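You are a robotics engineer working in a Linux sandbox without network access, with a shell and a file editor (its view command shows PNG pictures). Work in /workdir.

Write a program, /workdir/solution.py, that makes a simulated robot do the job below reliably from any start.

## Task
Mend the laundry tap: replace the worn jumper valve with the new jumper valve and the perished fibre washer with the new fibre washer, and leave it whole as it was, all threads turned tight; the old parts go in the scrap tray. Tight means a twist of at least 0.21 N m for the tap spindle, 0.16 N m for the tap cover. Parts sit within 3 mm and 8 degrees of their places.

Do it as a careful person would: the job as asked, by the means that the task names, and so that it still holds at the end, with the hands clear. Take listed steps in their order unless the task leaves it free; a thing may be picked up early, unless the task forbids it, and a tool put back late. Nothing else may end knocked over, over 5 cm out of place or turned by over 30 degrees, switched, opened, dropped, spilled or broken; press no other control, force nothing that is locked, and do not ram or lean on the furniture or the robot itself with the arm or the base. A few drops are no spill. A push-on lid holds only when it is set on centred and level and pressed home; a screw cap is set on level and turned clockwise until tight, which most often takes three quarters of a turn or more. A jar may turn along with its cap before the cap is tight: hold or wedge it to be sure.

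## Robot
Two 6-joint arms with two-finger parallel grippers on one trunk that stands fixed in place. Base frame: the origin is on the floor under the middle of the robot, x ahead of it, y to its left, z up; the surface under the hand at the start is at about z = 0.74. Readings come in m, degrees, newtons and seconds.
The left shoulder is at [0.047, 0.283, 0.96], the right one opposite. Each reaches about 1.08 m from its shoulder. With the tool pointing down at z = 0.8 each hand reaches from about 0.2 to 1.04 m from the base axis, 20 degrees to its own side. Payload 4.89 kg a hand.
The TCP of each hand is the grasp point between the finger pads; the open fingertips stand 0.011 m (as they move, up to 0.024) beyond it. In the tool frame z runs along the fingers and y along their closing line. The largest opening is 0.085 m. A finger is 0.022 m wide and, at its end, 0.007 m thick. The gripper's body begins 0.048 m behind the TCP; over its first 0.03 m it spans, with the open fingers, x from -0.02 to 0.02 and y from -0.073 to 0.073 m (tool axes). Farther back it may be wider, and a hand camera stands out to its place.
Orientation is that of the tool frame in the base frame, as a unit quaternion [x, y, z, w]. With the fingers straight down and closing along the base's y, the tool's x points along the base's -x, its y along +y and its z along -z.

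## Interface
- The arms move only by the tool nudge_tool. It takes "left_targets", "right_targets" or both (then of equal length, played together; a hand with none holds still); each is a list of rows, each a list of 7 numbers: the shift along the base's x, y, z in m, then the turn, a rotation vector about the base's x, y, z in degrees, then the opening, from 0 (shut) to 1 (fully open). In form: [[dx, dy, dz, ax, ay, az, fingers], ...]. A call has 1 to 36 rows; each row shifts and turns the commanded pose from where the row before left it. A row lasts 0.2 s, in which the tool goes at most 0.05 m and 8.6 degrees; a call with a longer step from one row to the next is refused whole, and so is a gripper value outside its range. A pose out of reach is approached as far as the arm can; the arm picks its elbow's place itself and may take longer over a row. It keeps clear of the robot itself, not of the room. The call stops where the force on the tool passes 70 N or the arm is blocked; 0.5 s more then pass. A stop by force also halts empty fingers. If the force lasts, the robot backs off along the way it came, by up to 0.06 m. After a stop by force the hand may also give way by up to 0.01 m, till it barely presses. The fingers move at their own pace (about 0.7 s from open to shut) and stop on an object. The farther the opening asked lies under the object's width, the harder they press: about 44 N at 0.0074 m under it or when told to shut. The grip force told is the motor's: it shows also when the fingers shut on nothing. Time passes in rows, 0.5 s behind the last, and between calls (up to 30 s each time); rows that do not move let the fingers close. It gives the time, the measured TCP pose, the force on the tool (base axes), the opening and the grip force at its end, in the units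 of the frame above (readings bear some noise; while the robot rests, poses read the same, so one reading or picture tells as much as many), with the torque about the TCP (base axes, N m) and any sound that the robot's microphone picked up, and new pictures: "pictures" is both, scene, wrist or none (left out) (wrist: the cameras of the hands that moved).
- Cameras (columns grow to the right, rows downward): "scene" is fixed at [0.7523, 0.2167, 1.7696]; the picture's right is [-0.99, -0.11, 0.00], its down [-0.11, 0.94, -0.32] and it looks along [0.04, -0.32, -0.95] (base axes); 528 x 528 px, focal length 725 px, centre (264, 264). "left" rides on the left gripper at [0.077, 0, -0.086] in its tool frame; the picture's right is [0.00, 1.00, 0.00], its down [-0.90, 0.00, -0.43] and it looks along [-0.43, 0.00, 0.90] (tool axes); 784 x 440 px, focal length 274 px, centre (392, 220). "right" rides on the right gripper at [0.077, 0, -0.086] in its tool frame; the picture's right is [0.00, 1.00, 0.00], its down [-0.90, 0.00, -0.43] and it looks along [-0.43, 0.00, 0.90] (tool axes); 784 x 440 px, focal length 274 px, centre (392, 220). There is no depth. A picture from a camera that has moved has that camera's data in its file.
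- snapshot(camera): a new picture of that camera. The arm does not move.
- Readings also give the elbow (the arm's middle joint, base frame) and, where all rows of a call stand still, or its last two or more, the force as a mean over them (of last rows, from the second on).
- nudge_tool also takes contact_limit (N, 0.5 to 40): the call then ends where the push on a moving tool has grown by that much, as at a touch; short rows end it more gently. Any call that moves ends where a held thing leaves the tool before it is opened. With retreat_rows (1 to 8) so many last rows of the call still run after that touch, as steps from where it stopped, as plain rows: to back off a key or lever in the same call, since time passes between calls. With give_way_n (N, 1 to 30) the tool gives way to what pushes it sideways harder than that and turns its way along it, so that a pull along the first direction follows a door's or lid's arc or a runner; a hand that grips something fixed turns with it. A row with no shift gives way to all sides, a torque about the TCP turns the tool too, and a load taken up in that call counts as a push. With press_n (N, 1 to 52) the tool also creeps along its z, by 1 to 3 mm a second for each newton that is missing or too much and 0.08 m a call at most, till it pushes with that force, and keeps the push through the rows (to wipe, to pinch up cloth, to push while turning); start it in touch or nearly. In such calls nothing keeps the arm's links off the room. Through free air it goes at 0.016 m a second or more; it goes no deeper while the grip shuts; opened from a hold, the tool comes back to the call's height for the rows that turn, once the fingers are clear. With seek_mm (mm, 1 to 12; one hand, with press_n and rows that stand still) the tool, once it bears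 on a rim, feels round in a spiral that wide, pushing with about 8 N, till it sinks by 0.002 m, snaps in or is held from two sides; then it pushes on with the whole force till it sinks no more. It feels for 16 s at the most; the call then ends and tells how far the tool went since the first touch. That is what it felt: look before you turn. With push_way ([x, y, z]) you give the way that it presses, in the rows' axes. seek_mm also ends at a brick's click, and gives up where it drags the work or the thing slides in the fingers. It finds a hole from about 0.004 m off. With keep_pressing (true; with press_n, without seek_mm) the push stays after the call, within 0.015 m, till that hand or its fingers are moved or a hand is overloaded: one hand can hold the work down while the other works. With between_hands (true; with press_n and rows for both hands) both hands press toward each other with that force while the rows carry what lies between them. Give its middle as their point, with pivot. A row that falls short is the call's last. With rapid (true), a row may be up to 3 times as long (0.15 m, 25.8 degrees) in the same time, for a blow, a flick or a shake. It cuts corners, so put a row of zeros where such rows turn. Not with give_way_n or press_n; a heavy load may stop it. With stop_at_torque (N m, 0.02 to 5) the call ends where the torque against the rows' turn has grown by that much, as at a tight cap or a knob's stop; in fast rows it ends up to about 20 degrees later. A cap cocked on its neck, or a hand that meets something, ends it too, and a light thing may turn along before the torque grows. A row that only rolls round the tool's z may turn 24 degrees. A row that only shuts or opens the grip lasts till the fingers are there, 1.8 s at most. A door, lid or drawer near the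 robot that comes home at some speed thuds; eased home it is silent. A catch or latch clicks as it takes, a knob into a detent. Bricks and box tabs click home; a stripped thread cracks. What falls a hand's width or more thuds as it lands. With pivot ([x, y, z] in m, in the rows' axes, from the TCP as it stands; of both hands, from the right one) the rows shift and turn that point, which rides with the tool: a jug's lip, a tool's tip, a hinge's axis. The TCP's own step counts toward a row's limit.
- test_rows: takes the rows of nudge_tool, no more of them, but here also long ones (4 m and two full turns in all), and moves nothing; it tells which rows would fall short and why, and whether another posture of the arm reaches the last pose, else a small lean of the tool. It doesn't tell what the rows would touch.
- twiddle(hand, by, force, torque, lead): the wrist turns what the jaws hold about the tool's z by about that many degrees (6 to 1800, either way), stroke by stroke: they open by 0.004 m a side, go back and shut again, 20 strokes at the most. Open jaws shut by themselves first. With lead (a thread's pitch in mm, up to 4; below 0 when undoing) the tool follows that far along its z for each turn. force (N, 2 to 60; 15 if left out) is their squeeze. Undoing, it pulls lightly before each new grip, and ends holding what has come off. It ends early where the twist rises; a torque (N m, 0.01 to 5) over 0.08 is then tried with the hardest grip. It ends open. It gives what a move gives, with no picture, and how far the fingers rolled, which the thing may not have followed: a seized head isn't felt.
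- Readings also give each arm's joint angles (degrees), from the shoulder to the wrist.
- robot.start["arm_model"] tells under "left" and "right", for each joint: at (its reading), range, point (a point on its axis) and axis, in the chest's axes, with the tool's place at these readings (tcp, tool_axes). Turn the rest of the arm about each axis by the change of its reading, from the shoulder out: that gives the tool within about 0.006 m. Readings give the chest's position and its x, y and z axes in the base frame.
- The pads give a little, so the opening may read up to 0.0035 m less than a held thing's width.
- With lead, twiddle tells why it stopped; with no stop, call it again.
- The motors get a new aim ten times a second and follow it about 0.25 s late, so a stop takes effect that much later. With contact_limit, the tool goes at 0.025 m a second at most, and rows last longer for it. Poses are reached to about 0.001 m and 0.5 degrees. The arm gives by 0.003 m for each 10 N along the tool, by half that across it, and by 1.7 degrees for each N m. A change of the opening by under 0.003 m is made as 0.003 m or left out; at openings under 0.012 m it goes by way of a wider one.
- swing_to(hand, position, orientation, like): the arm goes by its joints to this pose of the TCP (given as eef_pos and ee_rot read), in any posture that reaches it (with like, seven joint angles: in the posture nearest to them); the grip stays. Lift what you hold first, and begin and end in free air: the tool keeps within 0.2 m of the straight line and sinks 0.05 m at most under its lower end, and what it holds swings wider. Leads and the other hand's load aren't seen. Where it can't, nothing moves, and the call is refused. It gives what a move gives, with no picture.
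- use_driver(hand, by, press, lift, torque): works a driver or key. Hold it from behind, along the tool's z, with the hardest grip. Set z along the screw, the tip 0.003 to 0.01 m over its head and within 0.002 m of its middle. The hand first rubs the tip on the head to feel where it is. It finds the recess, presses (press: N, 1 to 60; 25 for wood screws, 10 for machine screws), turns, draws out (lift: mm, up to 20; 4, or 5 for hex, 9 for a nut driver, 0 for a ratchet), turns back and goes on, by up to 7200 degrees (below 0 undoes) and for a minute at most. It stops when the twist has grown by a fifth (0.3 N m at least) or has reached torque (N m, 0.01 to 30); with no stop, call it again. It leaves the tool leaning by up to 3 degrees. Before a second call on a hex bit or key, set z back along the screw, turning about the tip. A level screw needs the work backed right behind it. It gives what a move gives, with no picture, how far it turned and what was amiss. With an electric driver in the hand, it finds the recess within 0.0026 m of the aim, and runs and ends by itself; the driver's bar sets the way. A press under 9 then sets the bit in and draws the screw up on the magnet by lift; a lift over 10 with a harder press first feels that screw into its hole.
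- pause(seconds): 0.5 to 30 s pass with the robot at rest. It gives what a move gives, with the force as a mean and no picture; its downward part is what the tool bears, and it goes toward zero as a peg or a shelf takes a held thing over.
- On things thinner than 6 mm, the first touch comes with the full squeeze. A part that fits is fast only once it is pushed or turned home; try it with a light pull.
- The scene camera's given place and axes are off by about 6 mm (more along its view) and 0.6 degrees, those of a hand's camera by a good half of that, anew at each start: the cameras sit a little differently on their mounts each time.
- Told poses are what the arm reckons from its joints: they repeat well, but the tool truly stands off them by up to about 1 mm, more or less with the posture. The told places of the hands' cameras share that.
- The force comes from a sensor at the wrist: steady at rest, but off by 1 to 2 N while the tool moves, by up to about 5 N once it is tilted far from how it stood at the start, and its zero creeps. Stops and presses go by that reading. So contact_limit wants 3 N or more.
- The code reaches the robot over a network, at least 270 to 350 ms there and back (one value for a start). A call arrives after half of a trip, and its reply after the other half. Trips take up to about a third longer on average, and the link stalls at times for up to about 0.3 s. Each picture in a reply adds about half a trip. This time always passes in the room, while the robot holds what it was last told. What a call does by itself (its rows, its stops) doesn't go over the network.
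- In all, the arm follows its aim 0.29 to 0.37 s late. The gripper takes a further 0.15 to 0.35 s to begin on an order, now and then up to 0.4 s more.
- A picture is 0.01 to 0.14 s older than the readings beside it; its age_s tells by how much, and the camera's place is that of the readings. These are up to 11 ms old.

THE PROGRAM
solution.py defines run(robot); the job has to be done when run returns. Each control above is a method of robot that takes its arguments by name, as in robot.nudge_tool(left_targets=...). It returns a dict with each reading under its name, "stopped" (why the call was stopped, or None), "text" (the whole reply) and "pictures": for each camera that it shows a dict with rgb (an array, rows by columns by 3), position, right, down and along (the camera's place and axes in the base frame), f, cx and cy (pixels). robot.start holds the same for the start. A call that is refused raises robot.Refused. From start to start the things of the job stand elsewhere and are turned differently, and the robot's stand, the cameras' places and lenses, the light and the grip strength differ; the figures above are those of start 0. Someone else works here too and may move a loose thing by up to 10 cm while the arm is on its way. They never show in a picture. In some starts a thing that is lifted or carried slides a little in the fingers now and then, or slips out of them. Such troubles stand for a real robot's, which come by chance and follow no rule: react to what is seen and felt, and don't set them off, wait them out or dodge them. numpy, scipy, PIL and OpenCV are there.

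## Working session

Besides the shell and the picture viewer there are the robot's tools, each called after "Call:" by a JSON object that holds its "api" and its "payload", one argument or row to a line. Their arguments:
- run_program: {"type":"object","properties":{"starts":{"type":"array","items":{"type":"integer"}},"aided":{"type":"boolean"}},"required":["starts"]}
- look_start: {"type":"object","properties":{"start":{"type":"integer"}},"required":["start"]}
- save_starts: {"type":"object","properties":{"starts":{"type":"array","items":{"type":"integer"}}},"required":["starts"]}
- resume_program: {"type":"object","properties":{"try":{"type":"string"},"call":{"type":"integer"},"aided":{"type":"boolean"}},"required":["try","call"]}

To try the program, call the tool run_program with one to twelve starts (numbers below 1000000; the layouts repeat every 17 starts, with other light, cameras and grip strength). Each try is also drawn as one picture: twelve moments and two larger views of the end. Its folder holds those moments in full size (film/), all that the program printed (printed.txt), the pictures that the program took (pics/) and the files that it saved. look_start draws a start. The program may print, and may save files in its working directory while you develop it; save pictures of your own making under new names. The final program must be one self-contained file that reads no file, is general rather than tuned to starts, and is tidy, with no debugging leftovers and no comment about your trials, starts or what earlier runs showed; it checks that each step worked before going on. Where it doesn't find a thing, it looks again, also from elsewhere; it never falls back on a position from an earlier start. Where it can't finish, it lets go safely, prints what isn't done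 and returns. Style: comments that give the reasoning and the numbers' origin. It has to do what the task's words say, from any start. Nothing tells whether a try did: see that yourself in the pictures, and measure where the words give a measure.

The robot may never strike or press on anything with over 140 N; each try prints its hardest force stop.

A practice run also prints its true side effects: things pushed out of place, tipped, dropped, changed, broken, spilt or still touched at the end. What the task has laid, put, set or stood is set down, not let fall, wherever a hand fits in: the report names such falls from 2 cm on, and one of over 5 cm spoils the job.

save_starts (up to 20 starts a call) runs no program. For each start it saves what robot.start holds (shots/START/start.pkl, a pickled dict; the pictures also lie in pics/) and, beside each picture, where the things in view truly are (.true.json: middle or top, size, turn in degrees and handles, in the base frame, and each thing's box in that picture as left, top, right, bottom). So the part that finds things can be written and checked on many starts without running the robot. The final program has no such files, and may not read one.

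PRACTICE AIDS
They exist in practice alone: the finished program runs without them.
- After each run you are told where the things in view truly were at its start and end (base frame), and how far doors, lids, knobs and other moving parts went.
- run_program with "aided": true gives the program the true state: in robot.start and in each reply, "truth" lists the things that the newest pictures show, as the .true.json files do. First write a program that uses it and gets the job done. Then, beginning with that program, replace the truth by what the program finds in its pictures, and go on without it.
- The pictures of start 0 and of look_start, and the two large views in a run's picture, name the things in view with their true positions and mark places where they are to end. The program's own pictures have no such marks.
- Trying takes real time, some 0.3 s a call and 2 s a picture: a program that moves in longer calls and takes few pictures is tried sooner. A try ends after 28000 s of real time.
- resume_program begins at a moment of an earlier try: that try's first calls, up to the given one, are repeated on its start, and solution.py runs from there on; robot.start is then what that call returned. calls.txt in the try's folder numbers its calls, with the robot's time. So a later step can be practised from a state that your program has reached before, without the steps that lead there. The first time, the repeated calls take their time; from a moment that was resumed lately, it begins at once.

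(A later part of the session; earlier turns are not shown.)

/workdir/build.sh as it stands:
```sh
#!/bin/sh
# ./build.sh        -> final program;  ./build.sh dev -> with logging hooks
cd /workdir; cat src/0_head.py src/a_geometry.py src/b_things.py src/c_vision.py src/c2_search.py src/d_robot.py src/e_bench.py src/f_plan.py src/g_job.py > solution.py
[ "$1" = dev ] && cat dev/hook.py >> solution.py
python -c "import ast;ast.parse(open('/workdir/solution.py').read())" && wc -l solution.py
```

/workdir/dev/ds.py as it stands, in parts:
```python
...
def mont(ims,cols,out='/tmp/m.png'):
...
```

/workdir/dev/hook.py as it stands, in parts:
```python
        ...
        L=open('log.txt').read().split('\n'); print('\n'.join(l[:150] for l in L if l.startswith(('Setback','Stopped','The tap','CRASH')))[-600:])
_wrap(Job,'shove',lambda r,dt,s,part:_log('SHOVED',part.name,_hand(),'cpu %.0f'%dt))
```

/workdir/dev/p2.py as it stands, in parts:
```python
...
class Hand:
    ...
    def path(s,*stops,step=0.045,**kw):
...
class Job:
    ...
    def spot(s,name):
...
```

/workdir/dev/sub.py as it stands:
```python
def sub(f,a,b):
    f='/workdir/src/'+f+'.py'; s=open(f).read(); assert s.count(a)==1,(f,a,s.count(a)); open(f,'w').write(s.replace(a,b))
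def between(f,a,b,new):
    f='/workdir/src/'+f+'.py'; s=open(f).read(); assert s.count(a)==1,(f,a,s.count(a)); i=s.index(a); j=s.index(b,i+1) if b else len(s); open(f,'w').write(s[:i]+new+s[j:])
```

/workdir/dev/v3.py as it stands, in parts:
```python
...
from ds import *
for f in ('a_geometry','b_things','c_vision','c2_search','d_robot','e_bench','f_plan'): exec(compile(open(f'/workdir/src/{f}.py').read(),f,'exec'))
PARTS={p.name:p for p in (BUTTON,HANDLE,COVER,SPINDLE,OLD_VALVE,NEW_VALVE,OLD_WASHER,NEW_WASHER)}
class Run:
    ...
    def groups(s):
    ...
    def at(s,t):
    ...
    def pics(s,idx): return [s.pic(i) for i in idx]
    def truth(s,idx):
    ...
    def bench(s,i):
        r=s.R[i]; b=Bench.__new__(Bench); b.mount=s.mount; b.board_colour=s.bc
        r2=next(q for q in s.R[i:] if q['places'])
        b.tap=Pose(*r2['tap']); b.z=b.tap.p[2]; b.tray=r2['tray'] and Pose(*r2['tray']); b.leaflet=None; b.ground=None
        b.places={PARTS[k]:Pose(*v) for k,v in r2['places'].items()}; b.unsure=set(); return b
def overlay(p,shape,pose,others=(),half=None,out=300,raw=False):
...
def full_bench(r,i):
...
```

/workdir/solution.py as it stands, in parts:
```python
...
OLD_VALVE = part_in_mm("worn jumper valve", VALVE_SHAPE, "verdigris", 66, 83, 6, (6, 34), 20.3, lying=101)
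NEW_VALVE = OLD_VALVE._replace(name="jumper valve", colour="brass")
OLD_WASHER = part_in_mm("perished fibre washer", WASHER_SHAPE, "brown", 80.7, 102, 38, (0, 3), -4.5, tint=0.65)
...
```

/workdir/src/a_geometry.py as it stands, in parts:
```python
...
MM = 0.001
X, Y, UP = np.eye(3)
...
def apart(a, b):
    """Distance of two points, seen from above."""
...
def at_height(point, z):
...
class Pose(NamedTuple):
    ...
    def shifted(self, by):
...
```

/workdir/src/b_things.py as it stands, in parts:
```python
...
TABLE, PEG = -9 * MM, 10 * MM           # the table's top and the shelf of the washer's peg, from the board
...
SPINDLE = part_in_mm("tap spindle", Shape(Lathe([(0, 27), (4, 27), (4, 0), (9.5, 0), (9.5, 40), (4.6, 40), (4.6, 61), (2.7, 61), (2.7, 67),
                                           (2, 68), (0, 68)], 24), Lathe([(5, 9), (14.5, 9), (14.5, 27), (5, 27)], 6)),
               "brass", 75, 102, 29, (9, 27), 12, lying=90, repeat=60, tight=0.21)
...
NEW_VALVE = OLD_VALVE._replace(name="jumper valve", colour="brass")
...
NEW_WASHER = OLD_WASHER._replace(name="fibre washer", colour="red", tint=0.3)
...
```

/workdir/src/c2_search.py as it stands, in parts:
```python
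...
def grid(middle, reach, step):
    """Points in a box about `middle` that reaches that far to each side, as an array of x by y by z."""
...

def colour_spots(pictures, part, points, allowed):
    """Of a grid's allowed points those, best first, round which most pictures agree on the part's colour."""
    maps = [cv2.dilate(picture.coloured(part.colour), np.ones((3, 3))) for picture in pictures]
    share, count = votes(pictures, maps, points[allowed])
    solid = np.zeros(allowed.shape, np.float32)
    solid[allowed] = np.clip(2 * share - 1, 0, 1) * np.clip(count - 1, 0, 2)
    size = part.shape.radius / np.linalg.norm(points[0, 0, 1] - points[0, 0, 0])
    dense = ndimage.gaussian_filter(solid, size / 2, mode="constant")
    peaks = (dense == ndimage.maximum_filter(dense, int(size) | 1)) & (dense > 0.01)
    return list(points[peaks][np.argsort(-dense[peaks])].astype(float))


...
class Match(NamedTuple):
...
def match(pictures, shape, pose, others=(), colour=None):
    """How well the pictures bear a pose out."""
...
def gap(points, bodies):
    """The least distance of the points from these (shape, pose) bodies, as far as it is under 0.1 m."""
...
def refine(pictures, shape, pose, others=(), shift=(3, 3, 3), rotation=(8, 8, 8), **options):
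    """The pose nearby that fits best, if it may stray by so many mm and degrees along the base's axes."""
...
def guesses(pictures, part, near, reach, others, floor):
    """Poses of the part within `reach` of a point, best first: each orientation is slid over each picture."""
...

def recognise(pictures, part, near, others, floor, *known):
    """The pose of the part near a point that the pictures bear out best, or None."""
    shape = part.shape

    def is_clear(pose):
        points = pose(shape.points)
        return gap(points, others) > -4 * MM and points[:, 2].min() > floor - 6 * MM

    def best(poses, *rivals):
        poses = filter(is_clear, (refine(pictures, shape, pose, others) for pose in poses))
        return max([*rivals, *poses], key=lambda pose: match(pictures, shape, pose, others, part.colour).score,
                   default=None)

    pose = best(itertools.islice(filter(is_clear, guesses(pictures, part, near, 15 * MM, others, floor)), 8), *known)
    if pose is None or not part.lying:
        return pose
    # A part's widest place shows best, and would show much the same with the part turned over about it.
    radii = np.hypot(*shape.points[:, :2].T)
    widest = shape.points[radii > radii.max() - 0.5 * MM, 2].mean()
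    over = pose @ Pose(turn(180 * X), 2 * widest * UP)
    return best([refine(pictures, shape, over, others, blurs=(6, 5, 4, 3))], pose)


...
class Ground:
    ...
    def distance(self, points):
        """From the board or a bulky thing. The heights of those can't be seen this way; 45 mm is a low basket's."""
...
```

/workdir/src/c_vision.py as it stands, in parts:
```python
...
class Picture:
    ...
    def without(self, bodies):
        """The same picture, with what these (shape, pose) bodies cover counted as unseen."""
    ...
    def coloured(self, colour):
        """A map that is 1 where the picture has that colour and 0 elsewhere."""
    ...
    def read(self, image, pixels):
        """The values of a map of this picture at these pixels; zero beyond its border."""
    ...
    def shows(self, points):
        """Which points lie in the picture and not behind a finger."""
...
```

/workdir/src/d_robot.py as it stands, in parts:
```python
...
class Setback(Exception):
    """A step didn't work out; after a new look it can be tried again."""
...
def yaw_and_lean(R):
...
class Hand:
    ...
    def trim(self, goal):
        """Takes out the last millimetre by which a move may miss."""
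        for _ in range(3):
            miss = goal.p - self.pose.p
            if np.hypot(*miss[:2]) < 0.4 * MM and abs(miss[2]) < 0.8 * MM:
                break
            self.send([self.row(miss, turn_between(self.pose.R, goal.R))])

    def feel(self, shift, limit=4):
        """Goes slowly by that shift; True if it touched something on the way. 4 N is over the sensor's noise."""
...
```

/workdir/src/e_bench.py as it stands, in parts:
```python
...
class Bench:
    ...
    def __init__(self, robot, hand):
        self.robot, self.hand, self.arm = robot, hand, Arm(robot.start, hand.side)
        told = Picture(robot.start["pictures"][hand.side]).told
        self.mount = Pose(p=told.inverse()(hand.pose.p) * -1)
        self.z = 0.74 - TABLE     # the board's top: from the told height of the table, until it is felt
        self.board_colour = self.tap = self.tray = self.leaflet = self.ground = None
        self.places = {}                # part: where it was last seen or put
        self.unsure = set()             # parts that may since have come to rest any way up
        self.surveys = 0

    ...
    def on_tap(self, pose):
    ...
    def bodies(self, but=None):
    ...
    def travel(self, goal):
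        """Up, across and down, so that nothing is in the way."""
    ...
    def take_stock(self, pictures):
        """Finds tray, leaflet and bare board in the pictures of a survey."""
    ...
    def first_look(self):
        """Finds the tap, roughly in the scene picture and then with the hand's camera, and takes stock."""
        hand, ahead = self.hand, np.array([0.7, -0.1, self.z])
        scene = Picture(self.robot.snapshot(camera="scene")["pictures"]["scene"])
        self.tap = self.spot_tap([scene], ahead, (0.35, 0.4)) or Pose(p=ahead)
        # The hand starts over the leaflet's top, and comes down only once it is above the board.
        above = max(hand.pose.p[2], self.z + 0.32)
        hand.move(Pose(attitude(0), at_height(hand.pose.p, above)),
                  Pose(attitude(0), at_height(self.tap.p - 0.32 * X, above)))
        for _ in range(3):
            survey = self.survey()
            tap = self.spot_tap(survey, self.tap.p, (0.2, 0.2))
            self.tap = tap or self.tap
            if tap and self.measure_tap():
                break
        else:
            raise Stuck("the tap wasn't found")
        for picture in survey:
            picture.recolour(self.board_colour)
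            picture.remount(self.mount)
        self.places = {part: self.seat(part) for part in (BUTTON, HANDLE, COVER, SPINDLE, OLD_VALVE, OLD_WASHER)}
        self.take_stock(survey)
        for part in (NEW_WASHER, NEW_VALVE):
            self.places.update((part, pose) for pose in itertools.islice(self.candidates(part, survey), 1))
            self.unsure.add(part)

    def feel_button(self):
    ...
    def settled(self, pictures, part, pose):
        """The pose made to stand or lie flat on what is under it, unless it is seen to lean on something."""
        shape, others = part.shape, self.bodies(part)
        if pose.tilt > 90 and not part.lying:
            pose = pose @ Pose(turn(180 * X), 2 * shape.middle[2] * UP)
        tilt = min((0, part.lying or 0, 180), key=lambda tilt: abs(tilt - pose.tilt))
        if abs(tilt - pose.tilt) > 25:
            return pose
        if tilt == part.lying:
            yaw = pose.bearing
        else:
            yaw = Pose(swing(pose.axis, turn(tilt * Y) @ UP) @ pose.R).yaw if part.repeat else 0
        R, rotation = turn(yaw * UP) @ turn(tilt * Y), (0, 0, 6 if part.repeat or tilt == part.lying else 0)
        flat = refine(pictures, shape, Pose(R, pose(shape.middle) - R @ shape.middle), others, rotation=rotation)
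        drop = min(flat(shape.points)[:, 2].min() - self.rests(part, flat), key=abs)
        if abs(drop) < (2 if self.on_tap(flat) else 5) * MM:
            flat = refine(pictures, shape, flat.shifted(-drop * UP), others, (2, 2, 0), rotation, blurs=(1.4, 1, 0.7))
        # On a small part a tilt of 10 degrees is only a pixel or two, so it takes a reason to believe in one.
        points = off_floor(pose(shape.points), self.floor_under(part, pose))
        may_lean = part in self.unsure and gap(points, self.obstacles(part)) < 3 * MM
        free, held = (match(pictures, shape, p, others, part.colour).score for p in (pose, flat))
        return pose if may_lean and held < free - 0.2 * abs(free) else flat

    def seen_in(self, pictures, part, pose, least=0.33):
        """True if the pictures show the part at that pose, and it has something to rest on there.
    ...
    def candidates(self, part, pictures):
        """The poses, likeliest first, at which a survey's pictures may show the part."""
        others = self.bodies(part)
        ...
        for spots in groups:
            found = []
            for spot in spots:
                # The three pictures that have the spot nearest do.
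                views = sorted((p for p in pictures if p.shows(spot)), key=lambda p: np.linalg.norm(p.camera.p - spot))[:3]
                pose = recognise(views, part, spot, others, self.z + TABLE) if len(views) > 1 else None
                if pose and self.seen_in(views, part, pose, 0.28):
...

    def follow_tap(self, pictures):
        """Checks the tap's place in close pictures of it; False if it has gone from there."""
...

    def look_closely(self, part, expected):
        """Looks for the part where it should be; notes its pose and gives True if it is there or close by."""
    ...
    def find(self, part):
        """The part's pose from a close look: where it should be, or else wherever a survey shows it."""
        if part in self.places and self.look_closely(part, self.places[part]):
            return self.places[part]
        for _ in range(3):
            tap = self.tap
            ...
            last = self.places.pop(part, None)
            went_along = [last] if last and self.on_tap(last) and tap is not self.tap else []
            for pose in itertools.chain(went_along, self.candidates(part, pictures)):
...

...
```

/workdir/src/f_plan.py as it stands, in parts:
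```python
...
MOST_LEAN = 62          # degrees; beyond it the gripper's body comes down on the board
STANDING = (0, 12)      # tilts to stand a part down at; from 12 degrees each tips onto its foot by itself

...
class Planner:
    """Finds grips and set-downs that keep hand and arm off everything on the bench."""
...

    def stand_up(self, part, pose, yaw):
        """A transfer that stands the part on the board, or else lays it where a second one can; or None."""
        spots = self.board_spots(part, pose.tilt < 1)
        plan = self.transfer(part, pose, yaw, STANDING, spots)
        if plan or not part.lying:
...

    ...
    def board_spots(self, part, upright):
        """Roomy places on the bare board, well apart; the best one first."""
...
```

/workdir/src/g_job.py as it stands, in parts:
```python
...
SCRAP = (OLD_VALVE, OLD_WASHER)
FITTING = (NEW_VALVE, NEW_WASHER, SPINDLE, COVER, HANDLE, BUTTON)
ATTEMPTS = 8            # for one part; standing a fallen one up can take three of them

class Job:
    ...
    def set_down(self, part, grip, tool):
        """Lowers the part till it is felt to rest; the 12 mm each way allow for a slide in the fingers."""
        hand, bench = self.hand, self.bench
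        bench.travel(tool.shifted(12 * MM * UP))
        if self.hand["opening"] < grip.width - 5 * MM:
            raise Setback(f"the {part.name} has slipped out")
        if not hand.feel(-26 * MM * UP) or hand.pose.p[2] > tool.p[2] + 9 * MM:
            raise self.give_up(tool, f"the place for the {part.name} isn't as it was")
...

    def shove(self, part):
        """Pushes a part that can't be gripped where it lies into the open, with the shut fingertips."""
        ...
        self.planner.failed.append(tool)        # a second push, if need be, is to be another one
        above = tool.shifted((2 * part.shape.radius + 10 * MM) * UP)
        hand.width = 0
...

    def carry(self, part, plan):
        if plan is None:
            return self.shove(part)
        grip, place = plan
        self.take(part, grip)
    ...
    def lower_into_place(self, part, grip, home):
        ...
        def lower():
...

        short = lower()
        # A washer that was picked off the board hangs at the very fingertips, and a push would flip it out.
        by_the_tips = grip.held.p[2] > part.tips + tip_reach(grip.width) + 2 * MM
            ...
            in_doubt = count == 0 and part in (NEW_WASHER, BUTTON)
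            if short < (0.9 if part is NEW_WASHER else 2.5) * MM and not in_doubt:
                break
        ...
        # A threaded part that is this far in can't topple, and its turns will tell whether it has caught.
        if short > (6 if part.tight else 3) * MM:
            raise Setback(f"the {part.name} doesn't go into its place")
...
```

```bash
cd /workdir && cat > /tmp/e.py <<'E'
exec(open('/workdir/dev/sub.py').read())
# wider search round a colour spot
sub('c2_search','''def recognise(pictures, part, near, others, floor, *known):''','''def recognise(pictures, part, near, others, floor, *known):''')
sub('c2_search','''    pose = best(itertools.islice(filter(is_clear, guesses(pictures, part, near, 15 * MM, others, floor)), 8), *known)
''','''    # A colour spot marks a part's bulk, which may be well off its middle.
    reach = 15 * MM if known else max(15 * MM, 0.7 * shape.radius)
    pose = best(itertools.islice(filter(is_clear, guesses(pictures, part, near, reach, others, floor)), 8), *known)
''')
sub('e_bench','''        if abs(tilt - pose.tilt) > 25:
            return pose
''','''        if abs(tilt - pose.tilt) > min(25, np.degrees(8 * MM / shape.radius)):      # too much to be a misreading
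            return pose
''')
# neighbours
sub('f_plan','''    def stand_up(self, part, pose, yaw):
        """A transfer that stands the part on the board, or else lays it where a second one can; or None."""
        spots = self.board_spots(part, pose.tilt < 1)
''','''    def stand_up(self, part, pose, yaw, away_from=None):
        """A transfer that stands the part on the board, or else lays it where a second one can; or None."""
        spots = [spot for spot in self.board_spots(part, pose.tilt < 1)
                 if away_from is None or apart(spot, away_from) > 0.09]
''')
between('g_job','    def shove(self, part):','        above = tool.shifted((2','''    def shove(self, part, tool, shift):
        """Pushes a part into the open with the shut fingertips."""
        hand, bench = self.hand, self.bench
        pose = bench.places[part]
        self.planner.failed.append(tool)        # a second push, if need be, is to be another one
''')
sub('g_job','''    def carry(self, part, plan):
        if plan is None:
            return self.shove(part)
''','''    def make_room(self, part):
        """For a part that can't be gripped where it lies: carries its nearest neighbour away, or else pushes it out."""
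        bench, planner = self.bench, self.planner
        pose = bench.places[part]
        gaps = {other: gap(pose(part.shape.points), [(other.shape, place)]) for other, place in bench.places.items()
                if other is not part and other not in SCRAP and not bench.on_tap(place)}
        neighbours = sorted((other for other in gaps if gaps[other] < 50 * MM), key=gaps.get)
        for other in neighbours:
            plan = planner.stand_up(other, bench.find(other), 0, pose(part.shape.middle))
            if plan:
                return self.carry(other, plan)
        push = None if bench.on_tap(pose) else planner.shove(part, pose)
        if push is None:
            raise Setback(f"no way was found to take the {part.name} and set it down")
        self.shove(part, *push)

    def carry(self, part, plan):
        if plan is None:
            return self.make_room(part)
''')
sub('g_job','ATTEMPTS = 8            # for one part; standing a fallen one up can take three of them','ATTEMPTS = 14           # for one part; making room round a fallen one and standing it up can take seven')
sub('g_job','''the 12 mm each way allow for a slide in the fingers."""''','''the 12 mm each way allow for a slide in the fingers."""''')
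sub('g_job','bench.travel(tool.shifted(12 * MM * UP))','bench.travel(tool.shifted(15 * MM * UP))')
sub('g_job','if not hand.feel(-26 * MM * UP) or hand.pose.p[2] > tool.p[2] + 9 * MM:','if not hand.feel(-29 * MM * UP) or hand.pose.p[2] > tool.p[2] + 12 * MM:')
sub('g_job','if short < (0.9 if part is NEW_WASHER else 2.5) * MM and not in_doubt:','if short < slack and not in_doubt:')
sub('g_job','''        short = lower()
''','''        # A valve that stops under 13 mm short is inside the bore, which guides it; it has only slid in the fingers.
        short, slack = lower(), {NEW_WASHER: 0.9, NEW_VALVE: 13}.get(part, 2.5) * MM
''')
sub('g_job','if short > (6 if part.tight else 3) * MM:','if short > max(slack, (6 if part.tight else 3) * MM):')
sub('d_robot','abs(miss[2]) < 0.8 * MM','abs(miss[2]) < 0.6 * MM')
E
python /tmp/e.py; sed -i "s/_wrap(Job,'shove',lambda r,dt,s,part:/_wrap(Job,'make_room',before=lambda s,part:_log('MAKE ROOM',part.name))\n_wrap(Job,'shove',lambda r,dt,s,part,*a:/" dev/hook.py; tail -3 dev/hook.py
cat > /tmp/a7.py <<'E'
exec(open('/workdir/dev/v3.py').read())
r=Run('035_start272'); G=r.groups(); g=[g for g in G if 'survey' in g[0]][-1]; idx=g[3][:8]
b,sv=full_bench(r,idx[0]); b.places.pop(SPINDLE,None); P=r.pics(idx); b.take_stock(P); t=r.truth(idx)['tap spindle']
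t0=time.time()
for pose in b.candidates(SPINDLE,P): print(pose(SPINDLE.shape.middle)-t['centre'],pose.tilt,match(P,SPINDLE.shape,pose,b.bodies(SPINDLE),'brass'),time.time()-t0); break
b.places[SPINDLE]=pose; pl=Planner(b); t0=time.time(); x=pl.stand_up(SPINDLE,pose,0); print(x and (x[0].pitch,yaw_and_lean(x[0].tool.R),(x[1]@x[0].held).tilt),time.time()-t0)
r=Run('035_start267'); idx=r.at(748.7); b,sv=full_bench(r,idx[0]); pl=Planner(b); pose=b.places[SPINDLE]
for k in range(5):
    t0=time.time(); x=pl.stand_up(SPINDLE,pose,0); print('spindle',x and (x[0].pitch,yaw_and_lean(x[0].tool.R),(x[1]@x[0].held).tilt),time.time()-t0)
    if x: break
    gaps={o:gap(pose(SPINDLE.shape.points),[(o.shape,q)]) for o,q in b.places.items() if o is not SPINDLE and not b.on_tap(q)}
    for o in sorted((o for o in gaps if gaps[o]<0.05),key=gaps.get):
        t0=time.time(); y=pl.stand_up(o,b.places[o],0,pose(SPINDLE.shape.middle)); print(' ',o.name,gaps[o],y and (y[0].pitch,((y[1]@y[0].held).p-b.tap.p)/MM),time.time()-t0)
        if y: b.places[o]=y[1]@y[0].held; break
    else: print('shove',pl.shove(SPINDLE,pose)); break
E
timeout 560 python -u /tmp/a7.py
```

```text
        L=open('log.txt').read().split('\n'); print('\n'.join(l[:150] for l in L if l.startswith(('Setback','Stopped','The tap','CRASH')))[-600:])
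_wrap(Job,'make_room',before=lambda s,part:_log('MAKE ROOM',part.name))
_wrap(Job,'shove',lambda r,dt,s,part,*a:_log('SHOVED',part.name,_hand(),'cpu %.0f'%dt))Traceback (most recent call last):
  File "/tmp/a7.py", line 6, in <module>
    b.places[SPINDLE]=pose; pl=Planner(b); t0=time.time(); x=pl.stand_up(SPINDLE,pose,0); print(x and (x[0].pitch,yaw_and_lean(x[0].tool.R),(x[1]@x[0].held).tilt),time.time()-t0)
                      ^^^^
NameError: name 'pose' is not defined. Did you mean: 'Pose'?
```

```bash
cd /workdir && cat > /tmp/a8.py <<'E'
exec(open('/workdir/dev/v3.py').read())
r=Run('035_start272'); G=r.groups(); g=[g for g in G if 'survey' in g[0]][-1]; print(len(g[3]))
for k in (0,8,16):
  idx=g[3][k:k+8]
  b,sv=full_bench(r,idx[0]); b.places.pop(SPINDLE,None); P=r.pics(idx); b.take_stock(P); t=r.truth(idx)['tap spindle']; c=np.array(t['centre'])
  others=b.bodies(SPINDLE)
  points = grid(b.tap.p + [-0.12, -0.03, 0.075], (0.36, 0.25, 0.085), 4 * MM)
  o = points[..., 2] < b.z + 45 * MM; o[o] = b.ground.distance(points[o]) > 0
  spots=colour_spots([p.without(others) for p in P], SPINDLE, points, o)[:4]
  print([(s-c)/MM for s in spots]); spot=spots[0]
  views = sorted((p for p in P if p.shows(spot)), key=lambda p: np.linalg.norm(p.camera.p - spot))[:3]
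  gs=guesses(views,SPINDLE,spot,0.025,others,b.z+TABLE)
  for q in gs[:8]:
    f=refine(views,SPINDLE.shape,q,others); print((q(SPINDLE.shape.middle)-c)/MM,round(q.tilt),round(q.bearing),'gap %.1f'%(gap(q(SPINDLE.shape.points),others)/MM),'->',(f(SPINDLE.shape.middle)-c)/MM,round(f.tilt),np.array(match(views,SPINDLE.shape,f,others,'brass')),'gap %.1f'%(gap(f(SPINDLE.shape.points),others)/MM))
  if k==0: mont([overlay(p,SPINDLE.shape,gs[0],others,half=60) for p in views]+[np.uint8(overlay(type('A',(),dict(rgb=np.uint8(np.dstack([p.coloured('brass')*p.without(others).free*255]*3)),project=staticmethod(p.project),f=p.f,camera=p.camera))(),SPINDLE.shape,gs[0],half=60,raw=True)) for p in views],3,'/tmp/o.png')
E
timeout 560 python -u /tmp/a8.py
```

```text
24
[array([-13.81, -10.02,  -5.6 ]), array([362.19,   9.98, -17.6 ])]
[-4.81 -4.02 -2.6 ] 36 30 gap -3.1 -> [-5.65 -3.54 -2.37] 32 [1002.94    0.2  2374.65    0.97] gap -3.4
[ 1.19 -1.02 -1.1 ] 72 38 gap -3.0 -> [ 0.97  0.73 -2.53] 63 [1028.97    0.43 2377.09    0.94] gap -5.0
[-0.31  1.98 -5.6 ] 72 38 gap -4.0 -> [ 0.61  1.24 -3.73] 64 [1028.23    0.37 2348.8     0.9 ] gap -4.7
[ 1.19  0.48 -5.6 ] 72 38 gap -4.3 -> [ 1.13  0.59 -2.45] 63 [1019.77    0.29 2296.33    0.95] gap -5.0
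[-6.31 -5.52 -2.6 ] 36 30 gap -2.8 -> [-6.47 -4.98 -3.95] 33 [ 999.49    0.16 2328.06    0.97] gap -2.7
[-6.31 -5.52 -2.6 ] 36 30 gap -2.5 -> [-5.86 -5.56 -3.18] 35 [1005.97    0.17 2400.3     0.94] gap -2.3
[ 1.19  0.48 -2.6 ] 54 22 gap -5.2 -> [ 0.99  0.65 -3.06] 62 [1028.85    0.43 2380.65    0.94] gap -5.0
[  2.69   1.98 -17.6 ] 90 36 gap -4.0 -> [  1.32   1.18 -10.99] 81 [ 970.67    0.28 2116.54    0.9 ] gap -3.8
[array([-13.81, -10.02,  -5.6 ]), array([358.19,   9.98, -13.6 ])]
[ 1.19 -1.02 -4.1 ] 72 38 gap -4.7 -> [ 0.64  0.19 -2.3 ] 63 [1033.34    0.42 2458.43    0.9 ] gap -4.8
[ 1.19  1.98 -7.1 ] 72 38 gap -3.2 -> [ 0.51  0.59 -3.53] 64 [1030.24    0.38 2429.3     0.9 ] gap -5.1
[-0.31 -1.02  3.4 ] 54 22 gap -4.4 -> [ 0.71 -0.48 -1.49] 60 [1039.84    0.37 2503.65    0.89] gap -4.3
[-0.31 -1.02 -1.1 ] 54 22 gap -4.1 -> [ 0.76 -0.28 -2.2 ] 61 [1038.51    0.38 2481.58    0.9 ] gap -4.8
[-4.81 -4.02 -2.6 ] 36 30 gap -3.1 -> [-4.97 -3.57 -0.33] 37 [1016.72    0.2  2536.25    0.95] gap -4.8
[-4.81 -4.02 -2.6 ] 36 30 gap -4.0 -> [-5.17 -3.95  0.13] 38 [1035.99    0.2  2539.91    0.95] gap -5.0
[ 1.19 -1.02 -4.1 ] 72 38 gap -4.9 -> [ 0.79 -0.03 -3.  ] 64 [1026.18    0.31 2370.91    0.91] gap -4.7
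[-4.81 -4.02 -2.6 ] 36 30 gap -3.1 -> [-5.69 -4.14 -2.76] 33 [1014.45    0.19 2453.6     0.96] gap -3.5
[array([-13.81, -10.02,  -5.6 ]), array([358.19,   9.98, -13.6 ])]
[ 1.19 -1.02 -2.6 ] 72 38 gap -4.5 -> [ 0.36  0.25 -3.42] 62 [1067.86    0.41 2461.89    0.94] gap -5.1
[ 1.19 -1.02 -2.6 ] 72 38 gap -4.1 -> [ 0.65 -0.27 -2.34] 63 [1060.05    0.24 2518.02    0.96] gap -4.2
[ 1.19 -1.02 -2.6 ] 72 38 gap -4.0 -> [ 0.35  0.27 -3.4 ] 62 [1067.92    0.41 2462.24    0.94] gap -5.1
[-4.81 -2.52 -4.1 ] 36 30 gap -4.4 -> [-4.91 -3.17 -1.9 ] 37 [1047.28    0.19 2473.04    0.97] gap -3.3
[-15.31  -8.52  -2.6 ] 0 0 gap -0.8 -> [-15.59  -9.27  -2.99] 3 [ 951.62    0.14 1926.8     0.98] gap -0.2
[-4.81 -2.52 -4.1 ] 36 30 gap -4.2 -> [-5.08 -3.19 -2.81] 36 [1038.17    0.19 2451.56    0.98] gap -3.0
[-18.31 -10.02  -8.6 ] 144 -150 gap 0.2 -> [-19.97 -11.79 -14.73] 139 [ 974.79    0.21 2449.67    0.9 ] gap 0.9
[-0.31 -2.52  1.9 ] 54 22 gap -4.9 -> [ 0.06 -1.51  0.31] 55 [1078.59    0.3  2584.27    0.92] gap -3.7
```

View /tmp/o.png

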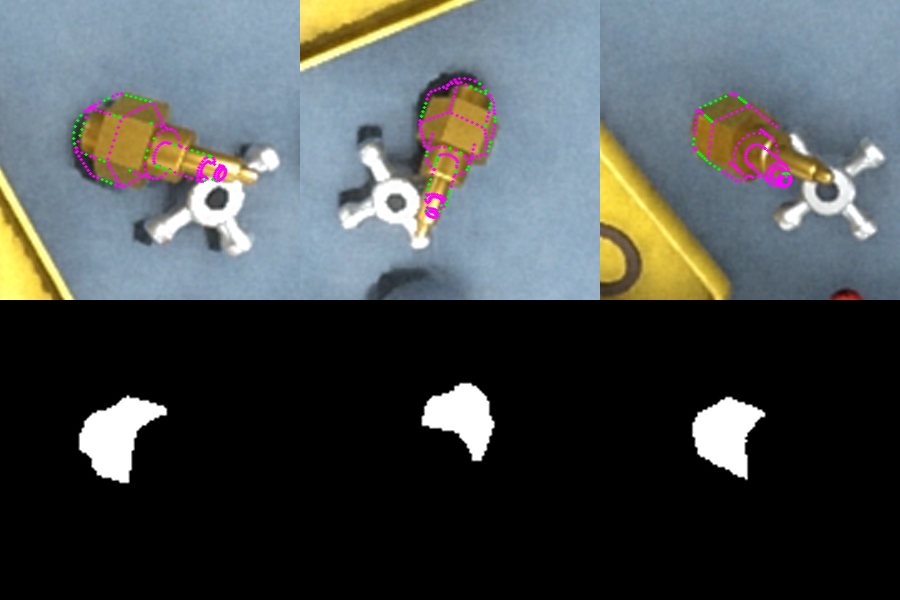

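```bash
cd /workdir && cat > /tmp/e.py <<'E'
exec(open('/workdir/dev/sub.py').read())
sub('c2_search','''    # A colour spot marks a part's bulk, which may be well off its middle.
    reach = 15 * MM if known else max(15 * MM, 0.7 * shape.radius)
''','''    reach = 15 * MM if known else max(15 * MM, 0.6 * shape.radius)     # a colour spot marks the bulk, not the middle
''')
sub('c2_search','''def colour_spots(''','''def nearest_views(pictures, point):
    return sorted((p for p in pictures if p.shows(point)), key=lambda p: np.linalg.norm(p.camera.p - point))[:3]


def colour_spots(''')
sub('e_bench','''                # The three pictures that have the spot nearest do.
                views = sorted((p for p in pictures if p.shows(spot)), key=lambda p: np.linalg.norm(p.camera.p - spot))[:3]
''','''                views = nearest_views(pictures, spot)
''')
sub('e_bench','''            self.places.update((part, pose) for pose in itertools.islice(self.candidates(part, survey), 1))
            self.unsure.add(part)
''','''            self.locate(part, survey)
''')
sub('e_bench','''    def follow_tap(self''','''    def locate(self, part, pictures):
        """Notes where a survey shows the part, if anywhere."""
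        self.places.update((part, pose) for pose in itertools.islice(self.candidates(part, pictures), 1))
        self.unsure.add(part)

    def check_loose_parts(self, pictures):
        """A falling part may knock others aside, whose old places would then mislead both search and planner."""
        for part, pose in list(self.places.items()):
            views = nearest_views(pictures, pose(part.shape.middle))
            if not self.on_tap(pose) and not self.seen_in(views, part, refine(views, part.shape, pose, self.bodies(part)), 0.28):
                self.mislaid[part] = self.places.pop(part)
                self.locate(part, pictures)

    def follow_tap(self''')
sub('e_bench','''        if part in self.places and self.look_closely(part, self.places[part]):
            return self.places[part]
''','''        for expected in filter(None, (self.places.get(part), self.mislaid.pop(part, None))):
            if self.look_closely(part, expected):
                return self.places[part]
''')
sub('e_bench','''            went_along = ''','''            self.check_loose_parts(pictures)
            went_along = ''')
sub('e_bench','''        self.unsure = set() ''','''        self.mislaid = {}               # part: an earlier place at which a survey didn't show it
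        self.unsure = set() ''')
E
python /tmp/e.py; sed -i 's/b.unsure=set(); return b/b.unsure=set(); b.mislaid={}; return b/' dev/v3.py
cat > /tmp/a9.py <<'E'
exec(open('/workdir/dev/v3.py').read())
rows=[]
for d in sorted(glob.glob('/workdir/runs/03[345]_start*')):
    try: r=Run(os.path.basename(d))
    except Exception as e: continue
    for g in r.groups()[2:]:
        if 'survey' not in g[0] or 'first' in g[0]: continue
        idx=g[3][:8]; b=r.bench(idx[0]); P=r.pics(idx); t=r.truth(idx); b.places.pop(PARTS[g[1]],None)
        for part,pose in b.places.items():
            if b.on_tap(pose) or part.name not in t: continue
            err=np.linalg.norm(pose(part.shape.middle)-t[part.name]['centre'])/MM
            v=nearest_views(P,pose(part.shape.middle)); f=refine(v,part.shape,pose,b.bodies(part)); m=match(v,part.shape,f,b.bodies(part),part.colour)
            ok=m.outline>120 and m.edges>0.28 and m.colour>part.tint; rows.append((err,ok))
            if not ok or err>3: print(os.path.basename(d),g[2],part.name,'err %.0f'%err,'after %.0f'%(np.linalg.norm(f(part.shape.middle)-t[part.name]['centre'])/MM),ok,np.array(m))
print(len(rows))
E
timeout 560 python -u /tmp/a9.py
```

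```text
033_start241 244.2 tap button err 4 after 1 True [351.45   0.72 770.94   0.84]
033_start247 371.6 jumper valve err 1 after 3 False [443.89   0.52 675.09   0.26]
033_start247 702.5 perished fibre washer err 1 after 4 False [43.13  0.66  0.    0.  ]
033_start249 882.1 tap button err 59 after 58 False [354.83   0.   692.66   0.  ]
034_start253 323.1 tap button err 125 after 124 False [342.42   0.07 648.75   0.  ]
035_start264 223.6 jumper valve err 0 after 1 False [430.17   0.72 652.82   0.26]
035_start267 416.4 jumper valve err 18 after 19 False [482.69   0.13 649.53   0.57]
035_start268 603.2 tap cover err 30 after 32 False [2378.45    0.03 5619.61    0.3 ]
035_start272 858.7 cross handle err 6 after 5 False [1264.57    0.13 2834.35    0.48]
035_start273 936.7 tap button err 49 after 50 False [352.21   0.03 659.69   0.  ]
035_start274 772.5 tap button err 21 after 24 False [328.06   0.07 646.41   0.  ]
035_start274 1047.8 tap button err 21 after 19 False [346.34   0.07 657.5    0.01]
035_start275 305.2 tap button err 262 after 261 False [313.66   0.05 553.25   0.  ]
329
```

```bash
cd /workdir && cat > /tmp/a10.py <<'E'
import glob,re,numpy as np,collections
np.set_printoptions(precision=2,suppress=True,linewidth=200)
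D=collections.defaultdict(list)
for f in sorted(glob.glob('runs/03*/log.txt')):
    for l in open(f):
        m=re.search(r'seen\? (True|False) (.*?) \[(.*?)\].* ERR \[(.*?)\]',l)
        if m: D[m[2]].append([*map(float,m[3].split()),np.linalg.norm([float(x) for x in m[4].split()]),m[1]=='True'])
for k,v in D.items():
    v=np.array(v); g=v[v[:,4]<4]; w=v[(v[:,4]>10)&(v[:,1]>0.28)&(v[:,0]>120)]
    print(k,len(g),'right: colour',np.sort(g[:,3])[:8],'edges',np.sort(g[:,1])[:6],'| wrong w/ edges: colour',np.sort(w[:,3])[::-1][:12],len(w))
E
python /tmp/a10.py; sed -i 's/^t0=time.time()$/b.check_loose_parts(P); print({p.name:(q.p-b.tap.p)\/MM for p,q in b.places.items()}); t0=time.time()/' /tmp/a7.py;  timeout 560 python -u /tmp/a7.py
```

```text
fibre washer 291 right: colour [0.57 0.58 0.8  0.8  0.8  0.8  0.83 0.84] edges [0.51 0.54 0.54 0.56 0.56 0.57] | wrong w/ edges: colour [0. 0. 0. 0. 0. 0.] 6
jumper valve 426 right: colour [0.36 0.39 0.4  0.4  0.4  0.41 0.42 0.43] edges [0.36 0.36 0.37 0.37 0.38 0.38] | wrong w/ edges: colour [1.   0.94 0.93 0.93 0.87 0.82 0.8  0.78 0.78 0.76 0.76 0.74] 145
tap button 243 right: colour [0.   0.57 0.57 0.58 0.58 0.59 0.59 0.59] edges [0.15 0.47 0.48 0.48 0.49 0.5 ] | wrong w/ edges: colour [0.94 0.92 0.92 0.86 0.   0.   0.  ] 7
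cross handle 275 right: colour [0.68 0.68 0.69 0.7  0.71 0.71 0.71 0.73] edges [0.34 0.34 0.35 0.36 0.36 0.36] | wrong w/ edges: colour [] 0
tap cover 231 right: colour [0.32 0.38 0.55 0.57 0.59 0.61 0.61 0.61] edges [0.19 0.44 0.44 0.47 0.48 0.49] | wrong w/ edges: colour [1.   0.14] 2
tap spindle 255 right: colour [0.56 0.61 0.67 0.68 0.68 0.69 0.7  0.71] edges [0.2  0.31 0.37 0.37 0.4  0.43] | wrong w/ edges: colour [0.79 0.79 0.64 0.61] 4
worn jumper valve 159 right: colour [0.6  0.6  0.6  0.62 0.62 0.62 0.63 0.63] edges [0.38 0.39 0.4  0.4  0.41 0.41] | wrong w/ edges: colour [0.39 0.25 0.   0.  ] 4
perished fibre washer 163 right: colour [0.87 0.87 0.88 0.88 0.88 0.88 0.88 0.88] edges [0.5  0.52 0.53 0.54 0.54 0.54] | wrong w/ edges: colour [0.55 0.47 0.47 0.45 0.44 0.44 0.43 0.41 0.41 0.41 0.4  0.4 ] 30
{'tap button': array([-116.14,  -71.83,   -0.  ]), 'tap cover': array([-130.56,   42.29,    0.  ]), 'worn jumper valve': array([-257.2 , -124.61,    4.  ]), 'perished fibre washer': array([-216.18, -134.84,    4.  ]), 'fibre washer': array([-0.77,  0.01, 80.7 ]), 'jumper valve': array([-0.22,  0.06, 66.  ]), 'cross handle': array([-163.2 ,  -28.52,   -2.22])}
[ 0.  0. -0.] 63.79972355707494 Match(outline=np.float64(2163.569397054388), edges=np.float64(0.3573180973044971), surface=np.float64(4282.72598716959), colour=np.float64(0.9188738486982865)) 10.753541469573975
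(-30, (30.82365513030869, array([-18.1 ,  28.55,   0.  ])), 0.00011459665254114654) 34.43632936477661
spindle None 38.41941475868225
  jumper valve -0.002 None 51.21746850013733
  tap button 0.020131505403852376 (0, array([-152., -120.,    0.])) 0.05013298988342285
spindle None 37.134761571884155
  jumper valve -0.002 None 53.46686577796936
  tap cover 0.020217607481637236 (0, array([-131.,   39.,    0.])) 0.05881834030151367
spindle None 49.91218137741089
  jumper valve -0.002 None 51.3937509059906
  cross handle 0.02864732722012331 (0, array([-143.,  -51.,    0.])) 0.04398465156555176
spindle None 48.645373821258545
  jumper valve -0.002 None 50.81196427345276
  cross handle 0.032355074163511736 (0, array([-143.,  -51.,    0.])) 0.042719125747680664
spindle None 49.18237638473511
```

```bash
cd /workdir && cat > /tmp/e.py <<'E'
exec(open('/workdir/dev/sub.py').read())
sub('f_plan','''    def stand_up(self, part, pose, yaw, away_from=None):
        """A transfer that stands the part on the board, or else lays it where a second one can; or None."""
        spots = [spot for spot in self.board_spots(part, pose.tilt < 1)
                 if away_from is None or apart(spot, away_from) > 0.09]
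''','''    def stand_up(self, part, pose, yaw, away_from=()):
        """A transfer that stands the part on the board, or else lays it where a second one can; or None."""
        spots = [spot for spot in self.board_spots(part, pose.tilt < 1)
                 if gap(spot[None], away_from) > part.width / 2 + ELBOW_ROOM + 5 * MM]
''')
sub('f_plan','''STANDING = ''','''ELBOW_ROOM = 40 * MM    # what a slanting hand needs beside a part
STANDING = ''')
between('g_job','        gaps = {other','        push = None','''        gaps = {other: gap(pose(part.shape.points), [(other.shape, place)]) for other, place in bench.places.items()
                if other not in (part, NEW_WASHER, *SCRAP) and not bench.on_tap(place)}
        for other in sorted((other for other in gaps if gaps[other] < ELBOW_ROOM), key=gaps.get):
            plan = planner.stand_up(other, bench.find(other), 0, [(part.shape, pose)])
            if plan:
                return self.carry(other, plan)
''')
E
python /tmp/e.py; sed -i 's/ELBOW_ROOM/HAND_ROOM/g' src/*.py
python - <<'E'
import glob,re,numpy as np
for f in sorted(glob.glob('/workdir/runs/03[345]*/log.txt')):
    for l in open(f):
        m=re.search(r'seen\? (True|False) (jumper valve) \[(.*?)\].* ERR \[(.*?)\]',l)
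        if m:
            v=[*map(float,m[3].split())]; e=np.linalg.norm([float(x) for x in m[4].split()])
            if e>10 and v[1]>0.28 and v[0]>120 and v[3]>0.15: print(f[14:26],l[:150].strip())
E
cat > /tmp/a7.py <<'E'
exec(open('/workdir/dev/v3.py').read())
r=Run('035_start267'); idx=r.at(748.7); b,sv=full_bench(r,idx[0]); pl=Planner(b); pose=b.places[SPINDLE]; t=r.truth(idx)['jumper valve']; print(t['tilt'])
b.places[NEW_VALVE]=Pose(p=at_height(np.array(t['centre']),b.z))
for k in range(6):
    t0=time.time(); x=pl.stand_up(SPINDLE,pose,0); print('spindle',x and (x[0].pitch,yaw_and_lean(x[0].tool.R),(x[1]@x[0].held).tilt),time.time()-t0)
    if x: break
    gaps={o:gap(pose(SPINDLE.shape.points),[(o.shape,q)]) for o,q in b.places.items() if o not in (SPINDLE,NEW_WASHER) and not b.on_tap(q)}
    for o in sorted((o for o in gaps if gaps[o]<HAND_ROOM),key=gaps.get):
        t0=time.time(); y=pl.stand_up(o,b.places[o],0,[(SPINDLE.shape,pose)]); print(' ',o.name,gaps[o],y and (y[0].pitch,((y[1]@y[0].held).p-b.tap.p)/MM),time.time()-t0)
        if y: b.places[o]=y[1]@y[0].held; break
    else: print('shove',pl.shove(SPINDLE,pose)); break
E
timeout 560 python -u /tmp/a7.py
```

```text
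033_start240 58.4    seen? True jumper valve [362.55 0.34 321.16 0.66] at [-477.8 88.4 7.9] tilt 111 yaw 172 ERR [-400.9 187.1 -16.4] true tilt 0
033_start242 58.8    seen? True jumper valve [233.78 0.39 170.89 0.44] at [-467.1 102.1 28.5] tilt 53 yaw 90 ERR [-489.2 209.4 21.2] true tilt 0
033_start242 58.8    seen? False jumper valve [277.32 0.46 418.52 0.16] at [160.6 -25.3 10.0] tilt 143 yaw -179 ERR [149.4 66.9 -22.4] true tilt 0
033_start243 54.9    seen? True jumper valve [206.28 0.37 153.08 0.87] at [-470.6 81.1 21.5] tilt 127 yaw -22 ERR [-329.0 100.7 -6.9] true tilt 0
033_start244 57.3    seen? True jumper valve [319.36 0.35 190.55 0.60] at [-489.3 87.6 13.5] tilt 105 yaw -162 ERR [-498.2 184.8 -9.9] true tilt 0
033_start245 56.3    seen? True jumper valve [255.37 0.29 420.65 0.49] at [-370.6 74.6 29.5] tilt 143 yaw -29 ERR [-126.5 160.4 -3.0] true tilt 0
033_start246 55.7    seen? True jumper valve [198.44 0.36 155.95 0.44] at [-473.3 80.5 20.6] tilt 126 yaw -45 ERR [-437.9 216.0 -8.1] true tilt 0
033_start247 721.4    seen? False jumper valve [521.56 0.31 1103.14 0.24] at [2.9 0.4 74.6] tilt 23 yaw 180 ERR [43.1 -15.1 51.5] true tilt 0
033_start247 721.4    seen? False jumper valve [169.82 0.52 236.09 0.19] at [-262.1 -49.0 7.2] tilt 164 yaw 61 ERR [-215.8 -68.2 -49.6] true tilt 0
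033_start247 721.4    seen? True jumper valve [199.11 0.30 630.59 0.93] at [-307.8 -31.7 9.3] tilt 109 yaw 177 ERR [-243.7 -45.3 -36.2] true tilt 0
033_start247 721.4    seen? False jumper valve [307.20 0.35 484.56 0.23] at [-261.0 -53.6 18.1] tilt 168 yaw -180 ERR [-214.5 -64.4 -38.9] true tilt 0
033_start247 770.6    seen? True jumper valve [204.41 0.30 152.80 0.33] at [-473.2 84.6 16.4] tilt 123 yaw -22 ERR [-439.4 76.8 -32.8] true tilt 0
033_start247 784.3    seen? True jumper valve [244.98 0.29 465.47 1.00] at [-304.6 -34.4 16.4] tilt 116 yaw 179 ERR [-241.5 -46.8 -31.0] true tilt 0
033_start247 841.4    seen? True jumper valve [323.32 0.29 541.28 0.94] at [-308.0 -130.5 10.7] tilt 92 yaw 168 ERR [-242.9 -145.3 -29.5] true tilt 0
033_start247 841.4    seen? True jumper valve [335.67 0.32 597.33 0.93] at [-304.7 -26.7 9.7] tilt 72 yaw -11 ERR [-240.5 -40.9 -24.1] true tilt 0
033_start248 56.1    seen? True jumper valve [309.01 0.62 541.00 0.52] at [-135.7 -95.9 11.1] tilt 171 yaw 60 ERR [-2.7 -2.4 -24.5] true tilt 0
033_start248 72.9    seen? True jumper valve [381.11 0.48 1346.82 0.61] at [-134.7 -95.1 5.5] tilt 171 yaw 59 ERR [-1.1 -2.4 -30.0] true tilt 0
033_start249 59.2    seen? False jumper valve [279.28 0.51 461.90 0.18] at [158.4 -25.4 12.5] tilt 146 yaw 179 ERR [422.4 -133.7 -19.7] true tilt 0
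033_start249 59.2    seen? True jumper valve [219.46 0.36 205.15 0.80] at [-471.1 80.1 23.2] tilt 139 yaw -90 ERR [-220.0 -16.4 -7.7] true tilt 0
033_start250 53.5    seen? True jumper valve [209.12 0.37 159.44 0.50] at [-470.5 81.7 21.7] tilt 126 yaw -23 ERR [-421.4 167.8 -6.6] true tilt 0
033_start251 60.5    seen? True jumper valve [190.64 0.31 154.68 0.40] at [-457.8 114.3 31.7] tilt 138 yaw -30 ERR [-311.6 271.6 1.0] true tilt 0
033_start251 60.5    seen? True jumper valve [201.34 0.37 169.41 0.82] at [-466.7 77.0 24.7] tilt 141 yaw -30 ERR [-319.6 234.5 -6.6] true tilt 0
034_start252 55.2    seen? True jumper valve [197.90 0.35 155.43 0.59] at [-472.1 81.0 22.4] tilt 127 yaw -45 ERR [-283.4 84.5 -6.5] true tilt 0
034_start253 55.7    seen? True jumper valve [191.24 0.34 177.02 0.54] at [-476.0 85.5 19.8] tilt 149 yaw -60 ERR [-143.1 85.8 -4.0] true tilt 54
034_start254 60.3    seen? True jumper valve [209.66 0.31 192.17 0.74] at [-485.0 93.6 8.0] tilt 89 yaw -103 ERR [-328.7 108.2 -9.4] true tilt 0
034_start255 55.9    seen? True jumper valve [220.31 0.37 200.56 0.66] at [-476.1 84.2 20.8] tilt 142 yaw -91 ERR [-356.5 222.9 -11.3] true tilt 0
034_start256 58.7    seen? True jumper valve [194.91 0.33 162.30 0.59] at [-473.2 82.0 20.9] tilt 127 yaw -45 ERR [-268.0 10.1 -8.0] true tilt 0
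034_start257 62.6    seen? True jumper valve [325.29 0.32 202.74 0.53] at [-490.9 90.2 9.9] tilt 89 yaw 80 ERR [-413.4 187.8 -7.5] true tilt 0
034_start258 56.4    seen? True jumper valve [334.34 0.33 314.22 0.51] at [-487.1 86.4 6.5] tilt 104 yaw 172 ERR [-299.6 119.6 -15.2] true tilt 0
034_start260 56.2    seen? True jumper valve [204.04 0.34 152.37 0.37] at [-472.0 81.2 20.7] tilt 121 yaw -22 ERR [-330.9 102.1 -6.4] true tilt 0
034_start261 56.2    seen? True jumper valve [204.07 0.32 198.97 0.76] at [-476.7 85.9 18.4] tilt 150 yaw -60 ERR [-506.3 185.0 -14.8] true tilt 0
034_start262 64.4    seen? False jumper valve [193.17 0.31 151.11 0.25] at [-477.4 85.1 19.4] tilt 139 yaw -30 ERR [-235.0 172.9 -12.6] true tilt 0
034_start263 56.1    seen? True jumper valve [204.91 0.34 191.75 0.68] at [-474.0 82.5 22.3] tilt 131 yaw -68 ERR [-434.1 219.4 -7.3] true tilt 0
035_start266 56.1    seen? True jumper valve [324.35 0.31 198.75 0.66] at [-486.7 86.2 19.4] tilt 104 yaw -166 ERR [-215.8 -17.6 -2.9] true tilt 0
035_start267 59.0    seen? True jumper valve [205.80 0.38 154.21 0.43] at [-470.7 80.5 22.4] tilt 126 yaw -22 ERR [-421.6 167.5 -6.0] true tilt 0
035_start269 57.1    seen? True jumper valve [201.20 0.35 174.34 0.70] at [-472.1 81.6 22.3] tilt 130 yaw -45 ERR [-282.2 85.6 -6.8] true tilt 0
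035_start270 58.3    seen? True jumper valve [197.94 0.36 156.06 0.65] at [-471.1 79.2 22.4] tilt 127 yaw -45 ERR [-142.3 82.3 3.8] true tilt 54
035_start271 55.6    seen? True jumper valve [230.86 0.31 183.26 0.74] at [-487.5 98.3 -0.7] tilt 75 yaw 149 ERR [-331.0 109.8 -13.2] true tilt 0
035_start273 60.4    seen? True jumper valve [196.91 0.37 168.71 0.66] at [-475.4 83.7 20.6] tilt 135 yaw -68 ERR [-267.3 11.8 -9.6] true tilt 0
035_start274 54.7    seen? True jumper valve [201.20 0.33 152.81 0.55] at [-472.3 82.3 21.0] tilt 120 yaw -22 ERR [-425.9 187.6 -5.8] true tilt 0
035_start275 55.8    seen? True jumper valve [244.07 0.37 188.56 0.59] at [-460.9 94.6 43.1] tilt 53 yaw 90 ERR [-291.1 140.2 36.1] true tilt 0
035_start275 55.8    seen? True jumper valve [356.51 0.29 491.77 0.72] at [-426.6 85.8 10.5] tilt 107 yaw -4 ERR [-273.8 118.5 -12.5] true tilt 0
0
spindle None 37.20798587799072
  jumper valve 0.001520690632574555 (60, array([-146., -111.,    0.])) 12.527101516723633
spindle None 49.30372738838196
  tap button 0.020131505403852376 (0, array([-116.,   18.,    0.])) 0.05966615676879883
spindle None 45.81743621826172
  tap cover 0.020217607481637236 (0, array([-167.,   60.,    0.])) 0.06814885139465332
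spindle None 36.0052273273468
  cross handle 0.02864732722012331 (0, array([-164.,   -6.,    0.])) 0.06902217864990234
spindle None 36.302865982055664
shove (Pose(R=array([[-0.87, -0.5 ,  0.  ],
       [-0.5 ,  0.87,  0.  ],
       [ 0.  ,  0.  , -1.  ]]), p=array([ 0.72, -0.19,  0.77])), array([ 0.08, -0.02,  0.  ]))
```

```bash
cd /workdir && python - <<'E'
exec(open('/workdir/dev/sub.py').read())
sub('b_things','name="jumper valve", colour="brass")','name="jumper valve", colour="brass", tint=0.2)')
E
./build.sh dev && python -c "import ast;ast.parse(open('solution.py').read())" && ls dev/extra*
```

```text
1900 solution.py
dev/extra_drops.py
```

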